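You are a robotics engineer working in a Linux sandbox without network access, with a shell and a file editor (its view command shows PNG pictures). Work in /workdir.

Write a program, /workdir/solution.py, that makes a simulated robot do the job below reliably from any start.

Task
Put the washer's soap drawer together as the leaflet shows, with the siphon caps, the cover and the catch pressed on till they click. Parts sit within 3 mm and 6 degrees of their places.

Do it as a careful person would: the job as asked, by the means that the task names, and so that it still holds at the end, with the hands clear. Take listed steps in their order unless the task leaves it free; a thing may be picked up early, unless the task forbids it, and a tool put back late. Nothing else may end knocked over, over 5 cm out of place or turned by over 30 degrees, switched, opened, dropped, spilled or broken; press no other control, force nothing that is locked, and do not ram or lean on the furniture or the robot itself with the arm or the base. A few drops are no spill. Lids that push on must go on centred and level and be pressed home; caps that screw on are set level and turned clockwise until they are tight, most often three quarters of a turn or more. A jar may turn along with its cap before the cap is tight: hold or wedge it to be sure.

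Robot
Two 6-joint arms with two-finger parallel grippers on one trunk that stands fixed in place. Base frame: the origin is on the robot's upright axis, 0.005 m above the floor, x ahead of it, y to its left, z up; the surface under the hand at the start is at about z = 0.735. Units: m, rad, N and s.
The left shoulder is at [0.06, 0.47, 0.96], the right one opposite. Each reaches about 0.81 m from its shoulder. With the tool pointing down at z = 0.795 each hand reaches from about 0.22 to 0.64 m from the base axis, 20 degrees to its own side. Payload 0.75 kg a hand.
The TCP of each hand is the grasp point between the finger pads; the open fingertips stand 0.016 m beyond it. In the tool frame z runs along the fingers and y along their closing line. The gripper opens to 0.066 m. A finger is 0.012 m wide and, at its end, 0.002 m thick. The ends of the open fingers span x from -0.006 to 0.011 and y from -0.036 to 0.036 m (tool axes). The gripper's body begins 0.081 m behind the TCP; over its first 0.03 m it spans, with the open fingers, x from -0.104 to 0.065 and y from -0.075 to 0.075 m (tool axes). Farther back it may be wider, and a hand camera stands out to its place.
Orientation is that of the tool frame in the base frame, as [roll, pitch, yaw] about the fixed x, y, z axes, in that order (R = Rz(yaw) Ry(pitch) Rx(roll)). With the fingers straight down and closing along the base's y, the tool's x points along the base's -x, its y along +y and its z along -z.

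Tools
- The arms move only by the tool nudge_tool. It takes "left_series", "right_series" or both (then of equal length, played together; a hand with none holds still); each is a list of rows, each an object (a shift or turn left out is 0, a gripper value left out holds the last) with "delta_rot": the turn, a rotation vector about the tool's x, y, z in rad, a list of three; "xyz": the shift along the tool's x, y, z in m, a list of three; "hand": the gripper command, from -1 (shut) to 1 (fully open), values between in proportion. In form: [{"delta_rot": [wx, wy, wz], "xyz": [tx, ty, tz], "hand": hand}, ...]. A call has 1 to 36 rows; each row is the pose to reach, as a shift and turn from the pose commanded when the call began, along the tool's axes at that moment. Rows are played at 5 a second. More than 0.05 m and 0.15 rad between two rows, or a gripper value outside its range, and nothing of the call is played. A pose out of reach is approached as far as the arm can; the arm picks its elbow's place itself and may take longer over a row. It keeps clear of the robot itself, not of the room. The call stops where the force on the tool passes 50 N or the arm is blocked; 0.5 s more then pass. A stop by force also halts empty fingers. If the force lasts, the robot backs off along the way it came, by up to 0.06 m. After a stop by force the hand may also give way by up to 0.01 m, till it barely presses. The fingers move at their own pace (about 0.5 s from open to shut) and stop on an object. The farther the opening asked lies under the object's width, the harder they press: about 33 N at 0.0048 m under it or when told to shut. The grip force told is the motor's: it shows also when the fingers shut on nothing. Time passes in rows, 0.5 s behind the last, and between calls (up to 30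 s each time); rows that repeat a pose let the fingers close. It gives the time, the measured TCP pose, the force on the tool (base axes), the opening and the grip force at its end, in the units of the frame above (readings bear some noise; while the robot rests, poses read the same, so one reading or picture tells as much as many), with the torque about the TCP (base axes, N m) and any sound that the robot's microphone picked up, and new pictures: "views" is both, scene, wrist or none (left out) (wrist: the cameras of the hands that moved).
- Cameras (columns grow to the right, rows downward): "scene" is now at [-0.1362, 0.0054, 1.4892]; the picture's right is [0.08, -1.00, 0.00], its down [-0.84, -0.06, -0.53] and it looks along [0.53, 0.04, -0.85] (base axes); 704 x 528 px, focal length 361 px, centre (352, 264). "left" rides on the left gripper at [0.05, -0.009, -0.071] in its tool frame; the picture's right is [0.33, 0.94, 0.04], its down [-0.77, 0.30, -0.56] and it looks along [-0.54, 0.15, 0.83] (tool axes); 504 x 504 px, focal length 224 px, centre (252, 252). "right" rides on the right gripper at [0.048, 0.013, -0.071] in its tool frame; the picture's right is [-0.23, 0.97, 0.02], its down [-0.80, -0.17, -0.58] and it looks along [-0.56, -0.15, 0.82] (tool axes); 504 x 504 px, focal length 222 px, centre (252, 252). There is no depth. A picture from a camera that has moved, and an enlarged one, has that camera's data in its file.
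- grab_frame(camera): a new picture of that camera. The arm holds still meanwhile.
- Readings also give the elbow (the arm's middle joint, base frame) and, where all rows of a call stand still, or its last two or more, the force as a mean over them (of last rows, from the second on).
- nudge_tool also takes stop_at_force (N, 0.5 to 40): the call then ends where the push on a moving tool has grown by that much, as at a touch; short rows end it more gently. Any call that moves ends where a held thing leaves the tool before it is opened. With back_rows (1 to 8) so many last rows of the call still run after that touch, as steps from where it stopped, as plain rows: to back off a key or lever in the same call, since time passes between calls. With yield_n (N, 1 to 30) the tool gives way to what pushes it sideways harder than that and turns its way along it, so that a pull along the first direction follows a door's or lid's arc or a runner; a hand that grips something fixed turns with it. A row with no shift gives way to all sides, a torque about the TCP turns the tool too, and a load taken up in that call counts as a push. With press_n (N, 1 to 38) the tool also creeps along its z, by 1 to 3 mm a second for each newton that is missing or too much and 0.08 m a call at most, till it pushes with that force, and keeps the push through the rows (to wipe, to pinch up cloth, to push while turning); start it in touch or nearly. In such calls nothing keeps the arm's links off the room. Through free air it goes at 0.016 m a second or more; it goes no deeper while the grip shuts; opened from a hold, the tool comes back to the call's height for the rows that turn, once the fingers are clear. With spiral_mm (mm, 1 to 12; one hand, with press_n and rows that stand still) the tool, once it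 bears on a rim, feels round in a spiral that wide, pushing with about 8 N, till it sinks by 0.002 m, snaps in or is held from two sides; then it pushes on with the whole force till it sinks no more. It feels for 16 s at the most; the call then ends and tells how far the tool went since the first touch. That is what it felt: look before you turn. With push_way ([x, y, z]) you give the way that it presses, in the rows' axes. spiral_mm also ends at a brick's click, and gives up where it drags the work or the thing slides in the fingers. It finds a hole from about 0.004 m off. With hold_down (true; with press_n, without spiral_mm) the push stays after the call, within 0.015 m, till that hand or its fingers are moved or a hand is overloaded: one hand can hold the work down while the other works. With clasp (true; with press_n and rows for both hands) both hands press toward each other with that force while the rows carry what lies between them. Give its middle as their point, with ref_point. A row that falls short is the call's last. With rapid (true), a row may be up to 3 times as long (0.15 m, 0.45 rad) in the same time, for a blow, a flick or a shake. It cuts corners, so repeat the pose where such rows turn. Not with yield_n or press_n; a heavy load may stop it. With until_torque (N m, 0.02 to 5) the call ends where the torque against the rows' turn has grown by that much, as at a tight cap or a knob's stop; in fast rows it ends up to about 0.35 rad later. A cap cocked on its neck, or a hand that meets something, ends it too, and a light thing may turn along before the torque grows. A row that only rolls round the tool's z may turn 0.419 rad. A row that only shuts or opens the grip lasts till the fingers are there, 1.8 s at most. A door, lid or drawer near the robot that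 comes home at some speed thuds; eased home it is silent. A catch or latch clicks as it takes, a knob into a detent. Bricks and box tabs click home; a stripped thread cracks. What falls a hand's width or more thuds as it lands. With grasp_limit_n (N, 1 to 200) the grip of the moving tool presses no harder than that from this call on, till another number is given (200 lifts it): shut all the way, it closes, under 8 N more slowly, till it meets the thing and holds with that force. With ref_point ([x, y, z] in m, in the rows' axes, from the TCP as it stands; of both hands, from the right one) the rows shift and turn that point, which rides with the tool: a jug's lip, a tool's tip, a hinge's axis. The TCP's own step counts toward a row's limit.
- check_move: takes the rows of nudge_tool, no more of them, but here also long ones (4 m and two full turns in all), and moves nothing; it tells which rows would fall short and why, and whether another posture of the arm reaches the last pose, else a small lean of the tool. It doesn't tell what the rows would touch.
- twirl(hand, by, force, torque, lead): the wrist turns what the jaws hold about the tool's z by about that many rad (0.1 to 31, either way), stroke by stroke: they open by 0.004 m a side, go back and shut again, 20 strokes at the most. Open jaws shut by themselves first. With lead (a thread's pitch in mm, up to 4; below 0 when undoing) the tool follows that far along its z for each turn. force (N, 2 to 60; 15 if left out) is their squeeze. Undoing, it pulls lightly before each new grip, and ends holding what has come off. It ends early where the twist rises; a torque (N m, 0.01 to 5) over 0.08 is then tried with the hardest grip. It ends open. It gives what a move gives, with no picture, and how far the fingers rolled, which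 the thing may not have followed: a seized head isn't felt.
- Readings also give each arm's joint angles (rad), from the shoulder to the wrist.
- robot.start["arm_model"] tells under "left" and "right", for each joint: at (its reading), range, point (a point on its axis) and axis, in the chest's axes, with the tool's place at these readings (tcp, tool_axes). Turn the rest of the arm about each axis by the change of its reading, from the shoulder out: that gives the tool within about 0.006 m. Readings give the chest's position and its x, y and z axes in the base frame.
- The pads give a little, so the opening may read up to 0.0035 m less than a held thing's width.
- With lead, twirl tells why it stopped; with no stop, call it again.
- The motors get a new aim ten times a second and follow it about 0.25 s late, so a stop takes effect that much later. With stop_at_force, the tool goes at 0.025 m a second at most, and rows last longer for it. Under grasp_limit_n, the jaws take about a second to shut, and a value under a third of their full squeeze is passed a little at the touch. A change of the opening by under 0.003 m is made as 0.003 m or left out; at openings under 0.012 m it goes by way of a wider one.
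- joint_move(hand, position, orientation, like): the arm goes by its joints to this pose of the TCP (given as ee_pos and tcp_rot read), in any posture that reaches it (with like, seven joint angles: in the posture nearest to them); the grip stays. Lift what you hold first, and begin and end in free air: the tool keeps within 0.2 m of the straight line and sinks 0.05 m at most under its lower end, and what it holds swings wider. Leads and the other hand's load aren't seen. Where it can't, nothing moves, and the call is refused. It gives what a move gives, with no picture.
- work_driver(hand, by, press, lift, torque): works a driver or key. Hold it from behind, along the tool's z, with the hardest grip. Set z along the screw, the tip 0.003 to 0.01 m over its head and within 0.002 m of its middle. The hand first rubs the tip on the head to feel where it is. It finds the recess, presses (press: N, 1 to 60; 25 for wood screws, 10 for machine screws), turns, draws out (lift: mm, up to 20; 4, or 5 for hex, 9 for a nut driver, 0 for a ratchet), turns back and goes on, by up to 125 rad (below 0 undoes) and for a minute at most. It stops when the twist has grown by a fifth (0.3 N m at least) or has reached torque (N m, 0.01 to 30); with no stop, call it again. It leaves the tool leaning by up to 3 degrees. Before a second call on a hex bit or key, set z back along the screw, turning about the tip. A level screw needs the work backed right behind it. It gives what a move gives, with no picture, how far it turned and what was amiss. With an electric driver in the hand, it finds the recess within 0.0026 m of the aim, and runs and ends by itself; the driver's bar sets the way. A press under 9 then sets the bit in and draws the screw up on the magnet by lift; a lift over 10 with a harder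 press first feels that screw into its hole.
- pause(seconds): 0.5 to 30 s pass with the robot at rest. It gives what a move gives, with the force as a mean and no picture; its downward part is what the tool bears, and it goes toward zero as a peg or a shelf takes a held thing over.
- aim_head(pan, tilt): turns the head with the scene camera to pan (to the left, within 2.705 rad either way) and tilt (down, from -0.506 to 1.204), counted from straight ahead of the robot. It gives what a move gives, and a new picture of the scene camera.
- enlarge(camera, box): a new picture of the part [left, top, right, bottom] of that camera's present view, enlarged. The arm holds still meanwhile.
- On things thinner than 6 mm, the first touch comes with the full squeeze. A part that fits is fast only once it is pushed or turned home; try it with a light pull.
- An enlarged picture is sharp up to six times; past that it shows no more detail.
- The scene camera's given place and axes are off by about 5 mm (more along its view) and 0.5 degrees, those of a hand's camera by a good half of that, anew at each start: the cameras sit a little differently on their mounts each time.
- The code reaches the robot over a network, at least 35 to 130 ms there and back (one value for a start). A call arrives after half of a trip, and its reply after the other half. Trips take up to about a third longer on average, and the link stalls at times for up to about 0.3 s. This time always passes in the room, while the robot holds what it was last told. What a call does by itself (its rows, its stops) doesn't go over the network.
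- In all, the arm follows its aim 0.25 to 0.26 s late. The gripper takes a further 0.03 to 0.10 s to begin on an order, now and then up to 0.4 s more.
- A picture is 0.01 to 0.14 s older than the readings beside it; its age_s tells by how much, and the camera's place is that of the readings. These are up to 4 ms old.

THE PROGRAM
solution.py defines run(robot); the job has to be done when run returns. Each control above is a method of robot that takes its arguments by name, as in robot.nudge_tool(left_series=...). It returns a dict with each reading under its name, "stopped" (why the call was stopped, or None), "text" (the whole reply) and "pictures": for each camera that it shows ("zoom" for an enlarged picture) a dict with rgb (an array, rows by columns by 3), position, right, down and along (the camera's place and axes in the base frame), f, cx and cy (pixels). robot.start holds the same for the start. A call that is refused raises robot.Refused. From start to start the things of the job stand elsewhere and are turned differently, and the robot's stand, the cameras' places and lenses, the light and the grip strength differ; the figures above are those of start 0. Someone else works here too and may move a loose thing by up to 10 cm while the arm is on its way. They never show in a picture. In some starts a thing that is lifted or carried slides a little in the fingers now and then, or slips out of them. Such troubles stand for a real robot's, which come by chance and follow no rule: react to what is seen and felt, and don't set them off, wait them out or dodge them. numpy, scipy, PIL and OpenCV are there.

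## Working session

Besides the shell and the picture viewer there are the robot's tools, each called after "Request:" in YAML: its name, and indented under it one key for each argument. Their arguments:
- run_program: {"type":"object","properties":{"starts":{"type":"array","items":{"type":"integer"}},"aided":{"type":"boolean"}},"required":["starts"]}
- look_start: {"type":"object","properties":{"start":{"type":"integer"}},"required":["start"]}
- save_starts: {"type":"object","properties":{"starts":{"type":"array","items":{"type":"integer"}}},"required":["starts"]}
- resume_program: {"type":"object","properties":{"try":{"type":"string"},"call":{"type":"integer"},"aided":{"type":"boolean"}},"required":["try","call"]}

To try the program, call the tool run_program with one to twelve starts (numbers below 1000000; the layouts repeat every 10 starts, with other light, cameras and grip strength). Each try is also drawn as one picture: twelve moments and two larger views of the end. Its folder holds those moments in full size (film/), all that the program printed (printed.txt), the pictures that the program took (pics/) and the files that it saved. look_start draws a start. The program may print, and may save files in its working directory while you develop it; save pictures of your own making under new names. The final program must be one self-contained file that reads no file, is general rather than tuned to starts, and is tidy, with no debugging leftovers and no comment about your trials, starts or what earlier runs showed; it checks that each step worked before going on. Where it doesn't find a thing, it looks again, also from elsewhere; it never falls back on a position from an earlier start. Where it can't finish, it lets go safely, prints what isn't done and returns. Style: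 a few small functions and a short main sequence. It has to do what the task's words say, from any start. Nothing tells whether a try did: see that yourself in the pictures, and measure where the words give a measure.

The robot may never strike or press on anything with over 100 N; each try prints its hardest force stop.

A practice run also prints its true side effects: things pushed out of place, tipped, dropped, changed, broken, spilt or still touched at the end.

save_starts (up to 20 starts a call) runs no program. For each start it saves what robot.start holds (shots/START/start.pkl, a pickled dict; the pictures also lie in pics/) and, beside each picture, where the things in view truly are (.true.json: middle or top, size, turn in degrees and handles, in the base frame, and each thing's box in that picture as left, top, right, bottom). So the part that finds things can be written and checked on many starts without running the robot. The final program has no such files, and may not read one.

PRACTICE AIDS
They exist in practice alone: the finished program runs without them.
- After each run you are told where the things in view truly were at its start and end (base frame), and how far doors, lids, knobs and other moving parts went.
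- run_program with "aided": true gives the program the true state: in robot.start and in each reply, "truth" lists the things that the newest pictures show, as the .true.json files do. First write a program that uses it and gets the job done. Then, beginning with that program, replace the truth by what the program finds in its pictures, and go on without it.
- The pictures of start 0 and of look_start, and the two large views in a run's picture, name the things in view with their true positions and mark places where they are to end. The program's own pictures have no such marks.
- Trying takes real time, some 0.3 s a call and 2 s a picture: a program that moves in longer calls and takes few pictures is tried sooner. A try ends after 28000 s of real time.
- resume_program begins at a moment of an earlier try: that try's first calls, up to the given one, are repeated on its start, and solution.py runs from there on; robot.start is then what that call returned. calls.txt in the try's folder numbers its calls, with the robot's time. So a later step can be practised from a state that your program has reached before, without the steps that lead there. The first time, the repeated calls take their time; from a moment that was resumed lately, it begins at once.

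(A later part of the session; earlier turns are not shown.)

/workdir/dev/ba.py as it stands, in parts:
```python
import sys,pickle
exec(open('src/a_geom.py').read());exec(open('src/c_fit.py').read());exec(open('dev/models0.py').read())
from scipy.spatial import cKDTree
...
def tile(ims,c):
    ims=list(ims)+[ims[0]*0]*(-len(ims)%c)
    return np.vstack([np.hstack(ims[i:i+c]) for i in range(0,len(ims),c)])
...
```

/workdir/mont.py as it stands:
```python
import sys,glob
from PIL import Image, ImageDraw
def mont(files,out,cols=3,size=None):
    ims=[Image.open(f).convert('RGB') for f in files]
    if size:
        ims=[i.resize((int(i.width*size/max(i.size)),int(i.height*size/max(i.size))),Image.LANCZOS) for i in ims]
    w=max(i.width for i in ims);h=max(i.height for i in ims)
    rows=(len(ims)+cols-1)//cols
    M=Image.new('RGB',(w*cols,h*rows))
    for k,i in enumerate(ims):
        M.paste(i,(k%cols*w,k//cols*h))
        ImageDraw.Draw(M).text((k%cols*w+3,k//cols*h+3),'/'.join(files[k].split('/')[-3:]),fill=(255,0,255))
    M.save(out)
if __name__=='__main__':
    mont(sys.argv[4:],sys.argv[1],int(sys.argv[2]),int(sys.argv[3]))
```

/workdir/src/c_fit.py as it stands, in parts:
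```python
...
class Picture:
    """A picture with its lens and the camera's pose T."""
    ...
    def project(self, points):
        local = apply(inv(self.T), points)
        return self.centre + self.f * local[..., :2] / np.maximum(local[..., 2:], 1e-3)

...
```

```bash
cd /workdir && cp src/a_geom.py dev/a_geom_old.py && cp src/c_fit.py dev/c_fit_old.py && sed -i 's#src/a_geom.py#dev/a_geom_old.py#; s#src/c_fit.py#dev/c_fit_old.py#' dev/ba.py && cat > src/a_geom.py <<'E'
"""Assembles the washer's soap drawer with two arms, guided by the hand cameras.

Parts are found by colour and measured by fitting their edges. Each is taken by a hand that
can seat it (laid down and taken anew where need be), steered in while both cameras watch,
pressed home and checked.
"""
import functools
import itertools

import cv2
import numpy as np
from scipy.optimize import least_squares
from scipy.spatial import ConvexHull
from scipy.spatial.transform import Rotation

MM, DEG = 0.001, np.pi / 180
X, Y, Z = np.eye(3)
inv, norm = np.linalg.inv, np.linalg.norm


class Setback(Exception):
    """A step did not work out; it may be tried again."""


# ---------------------------------------------------------------- geometry

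def unit(v):
    return v / (norm(v, axis=-1, keepdims=True) + 1e-12)


def dots(a, b):
    return np.einsum('...i,...i', a, b)


def shifted(places):
    """4 x 4 poses from one or many shifts."""
    T = np.tile(np.eye(4), np.shape(places)[:-1] + (1, 1))
    T[..., :3, 3] = places
    return T


def turned(axis, angles):
    """4 x 4 poses from one or many turns about an axis."""
    K = np.zeros((4, 4))
    K[:3, :3] = np.cross(np.eye(3), axis)
    angles = np.asarray(angles, float)[..., None, None]
    return np.eye(4) + np.sin(angles) * K + (1 - np.cos(angles)) * (K @ K)


def pose(place, turn):
    """A pose from a place and a rotation vector."""
    return shifted(place) @ turned(unit(np.asarray(turn, float)), norm(turn))


def about(point, turn):
    return pose(point, turn) @ shifted(-point)


def turn_of(T):
    return Rotation.from_matrix(T[..., :3, :3]).as_rotvec()


def apply(T, points):
    return np.asarray(points) @ T[:3, :3].T + T[:3, 3]


def chains(*links):
    """Every product of one pose from each of the lists."""
    return functools.reduce(lambda a, b: (a.reshape(-1, 1, 4, 4) @ b).reshape(-1, 4, 4), map(np.asarray, links))


def spins(count):
    return turned(Z, np.arange(count) * 2 * np.pi / count)


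def swing(a, b):
    """The shortest rotation vector that takes direction a to direction b."""
    return unit(np.cross(a, b)) * np.arccos(np.clip(unit(a) @ unit(b), -1, 1))


def line(a, b, step):
    """Poses on the straight way from a to b, about a step apart."""
    shift, turn = b[:3, 3] - a[:3, 3], turn_of(inv(a) @ b)
    count = int(np.ceil(max(norm(shift), 0.2 * norm(turn), 1e-6) / step))
    return [shifted(shift * t) @ a @ pose((0, 0, 0), turn * t) for t in np.arange(1, count + 1) / count]


def cheapest(costs, extra, tries=400):
    """The index with the least cost plus extra(index), which is only worked out where it could win."""
    best, least = None, np.inf
    for index in np.argsort(costs)[:tries]:
        if costs[index] >= least:
            break
        total = costs[index] + extra(index)
        if total < least:
            best, least = index, total
    return best, least


class Solid:
    """A convex body: the hull of its corners, grown by a rounding radius."""

    def __init__(self, corners, radius):
        self.corners, self.radius = corners, radius
        hull = ConvexHull(corners)
        planes = np.unique(hull.equations.round(7), axis=0)
        self.normals, self.offsets = planes[:, :3], planes[:, 3] - radius
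        self.edges = []
        for i, neighbours in enumerate(hull.neighbors):
            for j in neighbours[neighbours > i]:
                n1, n2 = hull.equations[i, :3], hull.equations[j, :3]
                if n1 @ n2 < 0.9999:
                    a, b = corners[list(set(hull.simplices[i]) & set(hull.simplices[j]))]
                    self.edges.append((a, b, n1, n2))

    def beads(self, step):
        """Rows of point, tangent, the two faces' normals and radius, strung along the edges."""
        return np.array([[*(a + (b - a) * t), *tangent, *n1, *n2, self.radius]
                         for a, b, n1, n2 in self.edges
                         for n, tangent in [(max(1, round(norm(b - a) / step)), unit(b - a))]
                         for t in (np.arange(n) + 0.5) / n])

    def distance(self, points):
        return (points @ self.normals.T + self.offsets).max(axis=-1)

    def crossing(self, eye, points):
        """Where each ray from the eye enters the body (1 at its point, inf if it misses)."""
        rate = (points - eye) @ self.normals.T + 1e-12
        t = -(self.normals @ eye + self.offsets) / rate
        enter, leave = np.where(rate < 0, t, 0).max(axis=1), np.where(rate > 0, t, np.inf).min(axis=1)
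        return np.where(enter < leave, enter, np.inf)


def hull(corners, radius=0.0):
    return np.array(list(corners), float), radius


def box(xs, ys, zs, radius=0.0):
    return hull(itertools.product(*[(min(s) + radius, max(s) - radius) for s in (xs, ys, zs)]), radius)


def rod(x, y, r, zs, radius=0.0, sides=20):
    return hull([(x + (r - radius) * np.cos(a), y + (r - radius) * np.sin(a), z)
                 for a in np.arange(sides) * 2 * np.pi / sides for z in (zs[0] + radius, zs[1] - radius)], radius)


class Shape:
    """A union of hulls (in mm, times a scale), with points strung along the edges that a camera can see."""

    def __init__(self, hulls, step, scale=1.0, holes=()):
        self.solids, holes = ([Solid(c * scale * MM, r * scale * MM) for c, r in group] for group in (hulls, holes))
        rows = []
        for solid in self.solids:
            beads = solid.beads(step * MM)
            skin = beads[:, :3] + solid.radius * unit(beads[:, 6:9] + beads[:, 9:12])
            gaps = [other.distance(skin) for other in self.solids if other is not solid]
            rows.append(beads[np.min(gaps, axis=0) > 0.05 * MM] if gaps else beads)
        for hole in holes:
            beads = hole.beads(step * MM)
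            beads[:, [6, 7, 9, 10]] *= -1
            rows.append(beads[np.maximum(beads[:, 8], beads[:, 11]) > 0.9])
        self.points, self.tangents, self.n1, self.n2, self.radii = np.split(np.vstack(rows), [3, 6, 9, 12], axis=1)
        self.skin = self.points + self.radii * unit(self.n1 + self.n2)
        self.corners = np.vstack([solid.corners for solid in self.solids])
        self.low = np.min([s.corners.min(axis=0) - s.radius for s in self.solids], axis=0)
        self.high = np.max([s.corners.max(axis=0) + s.radius for s in self.solids], axis=0)
        self.middle, self.reach = (self.low + self.high) / 2, norm(self.high - self.low) / 2

    def foot(self, T):
        """The height of the lowest point at one or many poses."""
        return T[..., 2, 3] + np.min([(T[..., 2, :3] @ s.corners.T).min(axis=-1) - s.radius
                                      for s in self.solids], axis=0)

    def gap(self, points, limit):
        """The least distance to the points, up to a limit."""
        points = points[((points > self.low - limit) & (points < self.high + limit)).all(axis=1)]
        return min(s.distance(points).min(initial=limit) for s in self.solids) if len(points) else limit

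    def crossing(self, eye, points):
        return np.min([s.crossing(eye, points) for s in self.solids], axis=0)

    def edges_from(self, eye):
        """Visible edge points, their tangents and outward directions, and which lie on the outline."""
        f1, f2 = (dots(n, eye - self.points) > self.radii[:, 0] for n in (self.n1, self.n2))
        crease = f1 & f2 & (dots(self.n1, self.n2) < 0.5) & (self.radii[:, 0] == 0)
        keep = (f1 != f2) | crease
        points, tangents, radii = self.points[keep], self.tangents[keep], self.radii[keep]
        ridge = unit(self.n1 + self.n2)[keep]
        out = unit(np.cross(tangents, eye - points))
        out *= np.sign(dots(out, ridge) + 1e-9)[:, None]
        points = points + radii * out
        lift = out * 0.75 * radii + ridge * 0.1 * MM
        seen = self.crossing(eye, points + lift) > 1
        outline = np.isinf(self.crossing(eye, (points + lift + out * 0.5 * MM)[seen])) & ~crease[keep][seen]
        return points[seen], tangents[seen], out[seen], outline


def clearance(bodies, others, limit):
    """The least gap between two lists of (shape, pose), up to a limit."""
    least = limit
    for (a, Ta), (b, Tb) in itertools.product(bodies, others):
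        if norm(apply(Ta, a.middle) - apply(Tb, b.middle)) < a.reach + b.reach + limit and least > -2 * MM:
            T = inv(Tb) @ Ta
            least = min(least, b.gap(apply(T, a.skin), limit), a.gap(apply(inv(T), b.skin), limit))
    return least


E
cat > src/d_arm.py <<'E'
# ---------------------------------------------------------------- the arms

UPPER_ARM, FOREARM, PALM = 0.30593, 0.29992, 0.19971
TIP = shifted([0.003, 0, 0.0155])                       # the middle between the fingertips, from the TCP
JOINT_LOW, JOINT_HIGH = np.array([[-2.0, -0.9, 0.32, -2.2, 0.25, -3.0], [2.0, 1.4, 2.5, 2.2, 2.15, 3.0]])
STIFFNESS = np.array([43, 265, 227, 78, 37, 10.4])      # N m / rad
STICTION = np.array([0.17, 0.76, 0.3, 0.14, 0.15, 0.14]) * DEG  # how far each joint trails its command
SAG = np.array([0, 0.45, -0.1, 0, 0, 0]) * DEG
WIDEST = 0.066


def finger_hulls(opening, sections):
    return [hull([(x, side * (opening / 2 + y), z) for z, xs, ys in sections for x in xs for y in ys], 0.01)
            for side in (1, -1)]


FINGER = [(0, (-5, 5), (0, 1.6)), (-50, (-23.5, 14.6), (5.2, 24.2))]
KNUCKLE = [FINGER[1], (-60, (-27, 25), (6.3, 27)), (-97, (-27, 25), (7, 27))]


@functools.lru_cache(maxsize=None)
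def fingers_shape(opening):
    return Shape(finger_hulls(opening, FINGER) + finger_hulls(opening, KNUCKLE), 3)


@functools.lru_cache(maxsize=None)
def hand_shape(opening):
    """Fingers, rail, camera, bracket and wrist at an opening in mm."""
    bracket = hull((x, y, z) for x, z in ((-30, -125), (-72, -116), (-107, -120), (-120, -150), (-30, -180))
                   for y in (-23, 23))
    return Shape(finger_hulls(opening, FINGER + KNUCKLE) + [
        box((-27, 32), (-75, 75), (-122, -96)), box((30, 64), (-28, 28), (-116, -86)), bracket,
        box((-36, 36), (-36, 36), (-255, -120))], 3)


class Arm:
    """One arm. Poses are those of the fingertips, corrected for the offsets of the joints' readings."""

    def __init__(self, robot, name, side):
        self.robot, self.name, self.side = robot, name, side
        self.shoulder = np.array([0.06, 0.47 * side, 0.96])
        self.home = np.array([0.1 * side, 0, 1.6, 0, 1.5, 0])
        self.offsets, self.lead, self.grip = np.zeros(6), np.zeros(6), 1.0
        self.load = self.hold = None                    # the part in the hand, and its pose there
        self.read(robot.start)
        self.mount = inv(self.T) @ camera_pose(robot.start['pictures'][name])
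        self.relax()

    def frames(self, q):
        links = [shifted(self.shoulder) @ turned(Z, q[0]), turned(Y, q[1]), shifted(Z * UPPER_ARM) @ turned(Y, q[2]),
                 shifted(Z * FOREARM) @ turned(Z, q[3]), turned(Y, q[4]), turned(Z, q[5]), shifted(Z * PALM) @ TIP]
        return list(itertools.accumulate(links, np.matmul))

    def forward(self, q):
        return self.frames(q)[-1]

    def joints(self, T):
        T = T @ inv(TIP)
        wrist = T[..., :3, 3] - T[..., :3, 2] * PALM - self.shoulder
        reach, waist = norm(wrist, axis=-1), np.arctan2(wrist[..., 1], wrist[..., 0])
        bend = np.arccos(np.clip((reach ** 2 - UPPER_ARM ** 2 - FOREARM ** 2) / (2 * UPPER_ARM * FOREARM), -1, 0.99))
        lift = np.arccos(wrist[..., 2] / reach) - np.arctan2(FOREARM * np.sin(bend), UPPER_ARM + FOREARM * np.cos(bend))
        M = turned(Y, -lift - bend) @ turned(Z, -waist) @ T
        return np.stack([waist, lift, bend, np.arctan2(M[..., 1, 2], M[..., 0, 2]),
                         np.arccos(np.clip(M[..., 2, 2], -1, 1)), np.arctan2(M[..., 2, 1], -M[..., 2, 0])], axis=-1)

    def strain(self, T):
        """A cost that grows toward the joints' limits; inf beyond them."""
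        q = self.joints(T)
        margin = np.minimum(np.minimum(q, q - self.offsets) - JOINT_LOW, JOINT_HIGH - q + self.offsets)
        return np.where(margin > 0, 2 * np.exp(-abs(margin) / 0.15), np.inf).sum(axis=-1)

    def read(self, reply):
        turn = Rotation.from_euler('xyz', reply[self.name + '_tcp_rot']).as_rotvec()
        self.reading = self.joints(pose(reply[self.name + '_ee_pos'], turn) @ TIP)
        self.opening = reply[self.name + '_gripper_width']

    @property
    def q(self):
        return self.reading + self.offsets

    @property
    def T(self):
        return self.forward(self.q)

    def relax(self):
        """In free air: counts the next move from where the arm has really got to."""
        self.goal, self.aim = self.reading, self.reading + self.lead - SAG

    def play(self, aims):
        """Sends joint commands as rows of the tool, and returns what was heard and told."""
        steps, told = [self.aim], ''
        for aim in aims:
            change = inv(self.forward(steps[-1])) @ self.forward(aim)
            count = 1 + int(max(norm(change[:3, 3]) / 0.04, norm(turn_of(change)) / 0.13))
            steps += list(np.linspace(steps[-1], aim, count + 1)[1:])
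        steps.append(steps[-1])
        for first in range(1, len(steps), 36):
            batch = steps[first:first + 36]
            moves = [TIP @ inv(self.forward(self.aim)) @ self.forward(aim) @ inv(TIP) for aim in batch]
            rows = [{'xyz': T[:3, 3].tolist(), 'delta_rot': turn_of(T).tolist(), 'hand': self.grip} for T in moves]
            reply = self.robot.nudge_tool(**{self.name + '_series': rows}, views='none')
            self.read(reply)
            self.aim, told = batch[-1], told + reply['text']
            if reply['stopped']:
                self.relax()
                raise Setback(f"the {self.name} arm stopped: {reply['stopped']}")
        return told

    def follow(self, path, free=True):
        """Moves through the poses, each joint's command leading by what its friction holds it back."""
        aims = []
        for goal in self.joints(np.array(path)) - self.offsets:
            self.lead = np.clip(self.lead + 12 * (goal - self.goal), -STICTION, STICTION)
            self.goal = goal
            aims.append(goal + self.lead - SAG)
        told = self.play(aims)
        if free:
            self.relax()
        return told

    def go(self, *stops, step=0.01, free=True):
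        stops = [self.forward(self.goal + self.offsets), *stops]
        return self.follow([T for a, b in zip(stops, stops[1:]) for T in line(a, b, step)], free)

    def lean(self, force):
        """The change of the joint commands under which the resting fingertips exert a force."""
        *frames, tip = self.frames(self.q)
        levers = [np.cross(T[:3, :3] @ axis, tip[:3, 3] - T[:3, 3]) for T, axis in zip(frames, (Z, Y, Y, Z, Y, Z))]
        return np.array(levers) @ force / STIFFNESS

    def set_opening(self, opening):
        self.grip = float(np.clip(2 * opening / WIDEST - 1, -1, 1))
        return self.play([self.aim] * 3)

    def picture(self, point=None, radius=None):
        """The camera's whole view, or the enlarged view of a ball."""
        camera = self.T @ self.mount
        if point is None:
            raw = self.robot.grab_frame(camera=self.name)['pictures'][self.name]
        else:
            whole = Picture(self.robot.start['pictures'][self.name], camera)
            rim = whole.project(point + radius * np.vstack([camera[:3, :3].T, -camera[:3, :3].T]))
            half = int(np.clip(np.ptp(rim, axis=0).max() / 2, whole.size.min() / 12, whole.size.min() / 2))
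            x, y = np.clip((rim.min(axis=0) + rim.max(axis=0)) / 2, half, whole.size - half).astype(int).tolist()
            raw = self.robot.enlarge(camera=self.name, box=[x - half, y - half, x + half, y + half])['pictures']['zoom']
        return Picture(raw, camera, [(fingers_shape(round(self.opening / MM)), inv(self.mount))])

    def bodies(self, T, opening=None):
        """The hand and its load at a pose."""
        hand = hand_shape(round((self.opening if opening is None else opening) / MM))
        return [(hand, T)] + ([(self.load.shape, T @ self.hold)] if self.load else [])


E
python - <<'E'
import pickle
L=pickle.load(open('/workdir/runs/011_start4/log.pkl','rb'))
print(L[0]['arm_model']['left']['joints'][0] if 'joints' in L[0]['arm_model']['left'] else L[0]['arm_model']['left'])
print([j['range'] for j in L[0]['arm_model']['left']['joints']])
print(L[11]['text']);print(L[11].keys())
E
```

```text
{'at': [0.91979, 0.34732, 0.0, 1.21004, 0.00105, 1.60099, 0.91595], 'range': [[-3.05433, 3.05433], [-1.81514, 1.22173], [0.0, 0.0], [0.03491, 3.10669], [-3.05433, 3.05433], [-1.8326, 2.19911], [-3.05433, 3.05433]], 'point': [[0.06, 0.47, -0.0481], [0.06, 0.47, 0.0], [0.06, 0.47, 0.0], [0.1558, 0.3442, 0.2618], [0.277, 0.1851, 0.2645], [0.3376, 0.1056, 0.2659], [0.3364, 0.1069, 0.1611]], 'axis': [[0.0, 0.0, -1.0], [0.7955, 0.6059, 0.0], [0.0, 0.0, 0.0], [0.7955, 0.6059, 0.0], [-0.6059, 0.7954, -0.0135], [0.7955, 0.6059, -0.0011], [0.011, -0.0126, 0.9999]], 'slides': [False, False, False, False, False, False, False], 'tcp': [0.3354, 0.1081, 0.0662], 'tool_axes': [[-0.9999, 0.003, 0.0102], [0.0031, 0.9999, 0.0126], [-0.0102, 0.0126, -0.9999]]}Traceback (most recent call last):
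  File "<stdin>", line 4, in <module>
KeyError: 'joints'
```

```bash
cd /workdir && python mont.py /tmp/m.png 3 0 runs/011_start4/pics/00[234]_right.png runs/011_start4/pics/01[456]_left.png; python - <<'E'
import pickle,json
L=pickle.load(open('/workdir/runs/011_start4/log.pkl','rb'))
print(L[11]['text']);print(L[11].keys())
E
```

```text
clock: 19.9
left_ee_pos: [0.3665, 0.4997, 1.0524]
left_tcp_rot: [-3.121, 0.029, -3.039]
left_ft_force: [4.7, 0.5, 2.0]
left_mean force: [5.66, 0.22, 2.17]
left_wrist_torque: [0.03, 0.17, 0.01]
left_gripper_width: 0.066
left_grasp_force: 0.1
left_joint angles: [-0.11, -0.188, 0.0, 1.805, 0.021, 1.496, -0.01]
left_elbow: [0.062, 0.4698, 1.2658]
right_ee_pos: [0.5186, -0.2496, 1.0008]
right_tcp_rot: [-3.136, -0.005, 1.922]
right_ft_force: [-6.1, -2.4, -1.6]
right_mean force: [-5.19, -2.32, -1.36]
right_wrist_torque: [0.02, -0.02, -0.03]
right_gripper_width: 0.0
right_grasp_force: 23.7
right_joint angles: [0.445, 0.564, 0.0, 0.946, 0.007, 1.637, 1.665]
right_elbow: [0.2499, -0.379, 1.1818]
right joints allow a turn about the tool's z of: [1.396, -4.712]
chest position: [-0.0, -0.0001, 0.9599]
chest axes: [[1.0, 0.0, 0.0], [0.0, 1.0, 0.0], [0.0, 0.0, 1.0]]
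head pan, tilt: [-0.072, 0.998]
dict_keys(['stopped', 'text', 'clock', 'left_ee_pos', 'left_tcp_rot', 'left_ft_force', 'left_wrist_torque', 'left_gripper_width', 'left_grasp_force', 'left_joint angles', 'left_elbow', 'right_ee_pos', 'right_tcp_rot', 'right_ft_force', 'right_wrist_torque', 'right_gripper_width', 'right_grasp_force', 'right_joint angles', 'right_elbow', 'chest position', 'chest axes', 'head pan, tilt', 'arm_model', "left joints allow a turn about the tool's z of", "right joints allow a turn about the tool's z of", 'left_mean force', 'right_mean force', '2.23 times; it has an f, cx and cy of its own', '3.34 times; it has an f, cx and cy of its own', '5.04 times; it has an f, cx and cy of its own', 'call', 'args', 'pictures'])Traceback (most recent call last):
  File "/workdir/mont.py", line 15, in <module>
    mont(sys.argv[4:],sys.argv[1],int(sys.argv[2]),int(sys.argv[3]))
    ~~~~^^^^^^^^^^^^^^^^^^^^^^^^^^^^^^^^^^^^^^^^^^^^^^^^^^^^^^^^^^^^
  File "/workdir/mont.py", line 4, in mont
    ims=[Image.open(f).convert('RGB') for f in files]
         ~~~~~~~~~~^^^
    fp = builtins.open(filename, "rb")
FileNotFoundError: [Errno 2] No such file or directory: 'runs/011_start4/pics/01[456]_left.png'
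```

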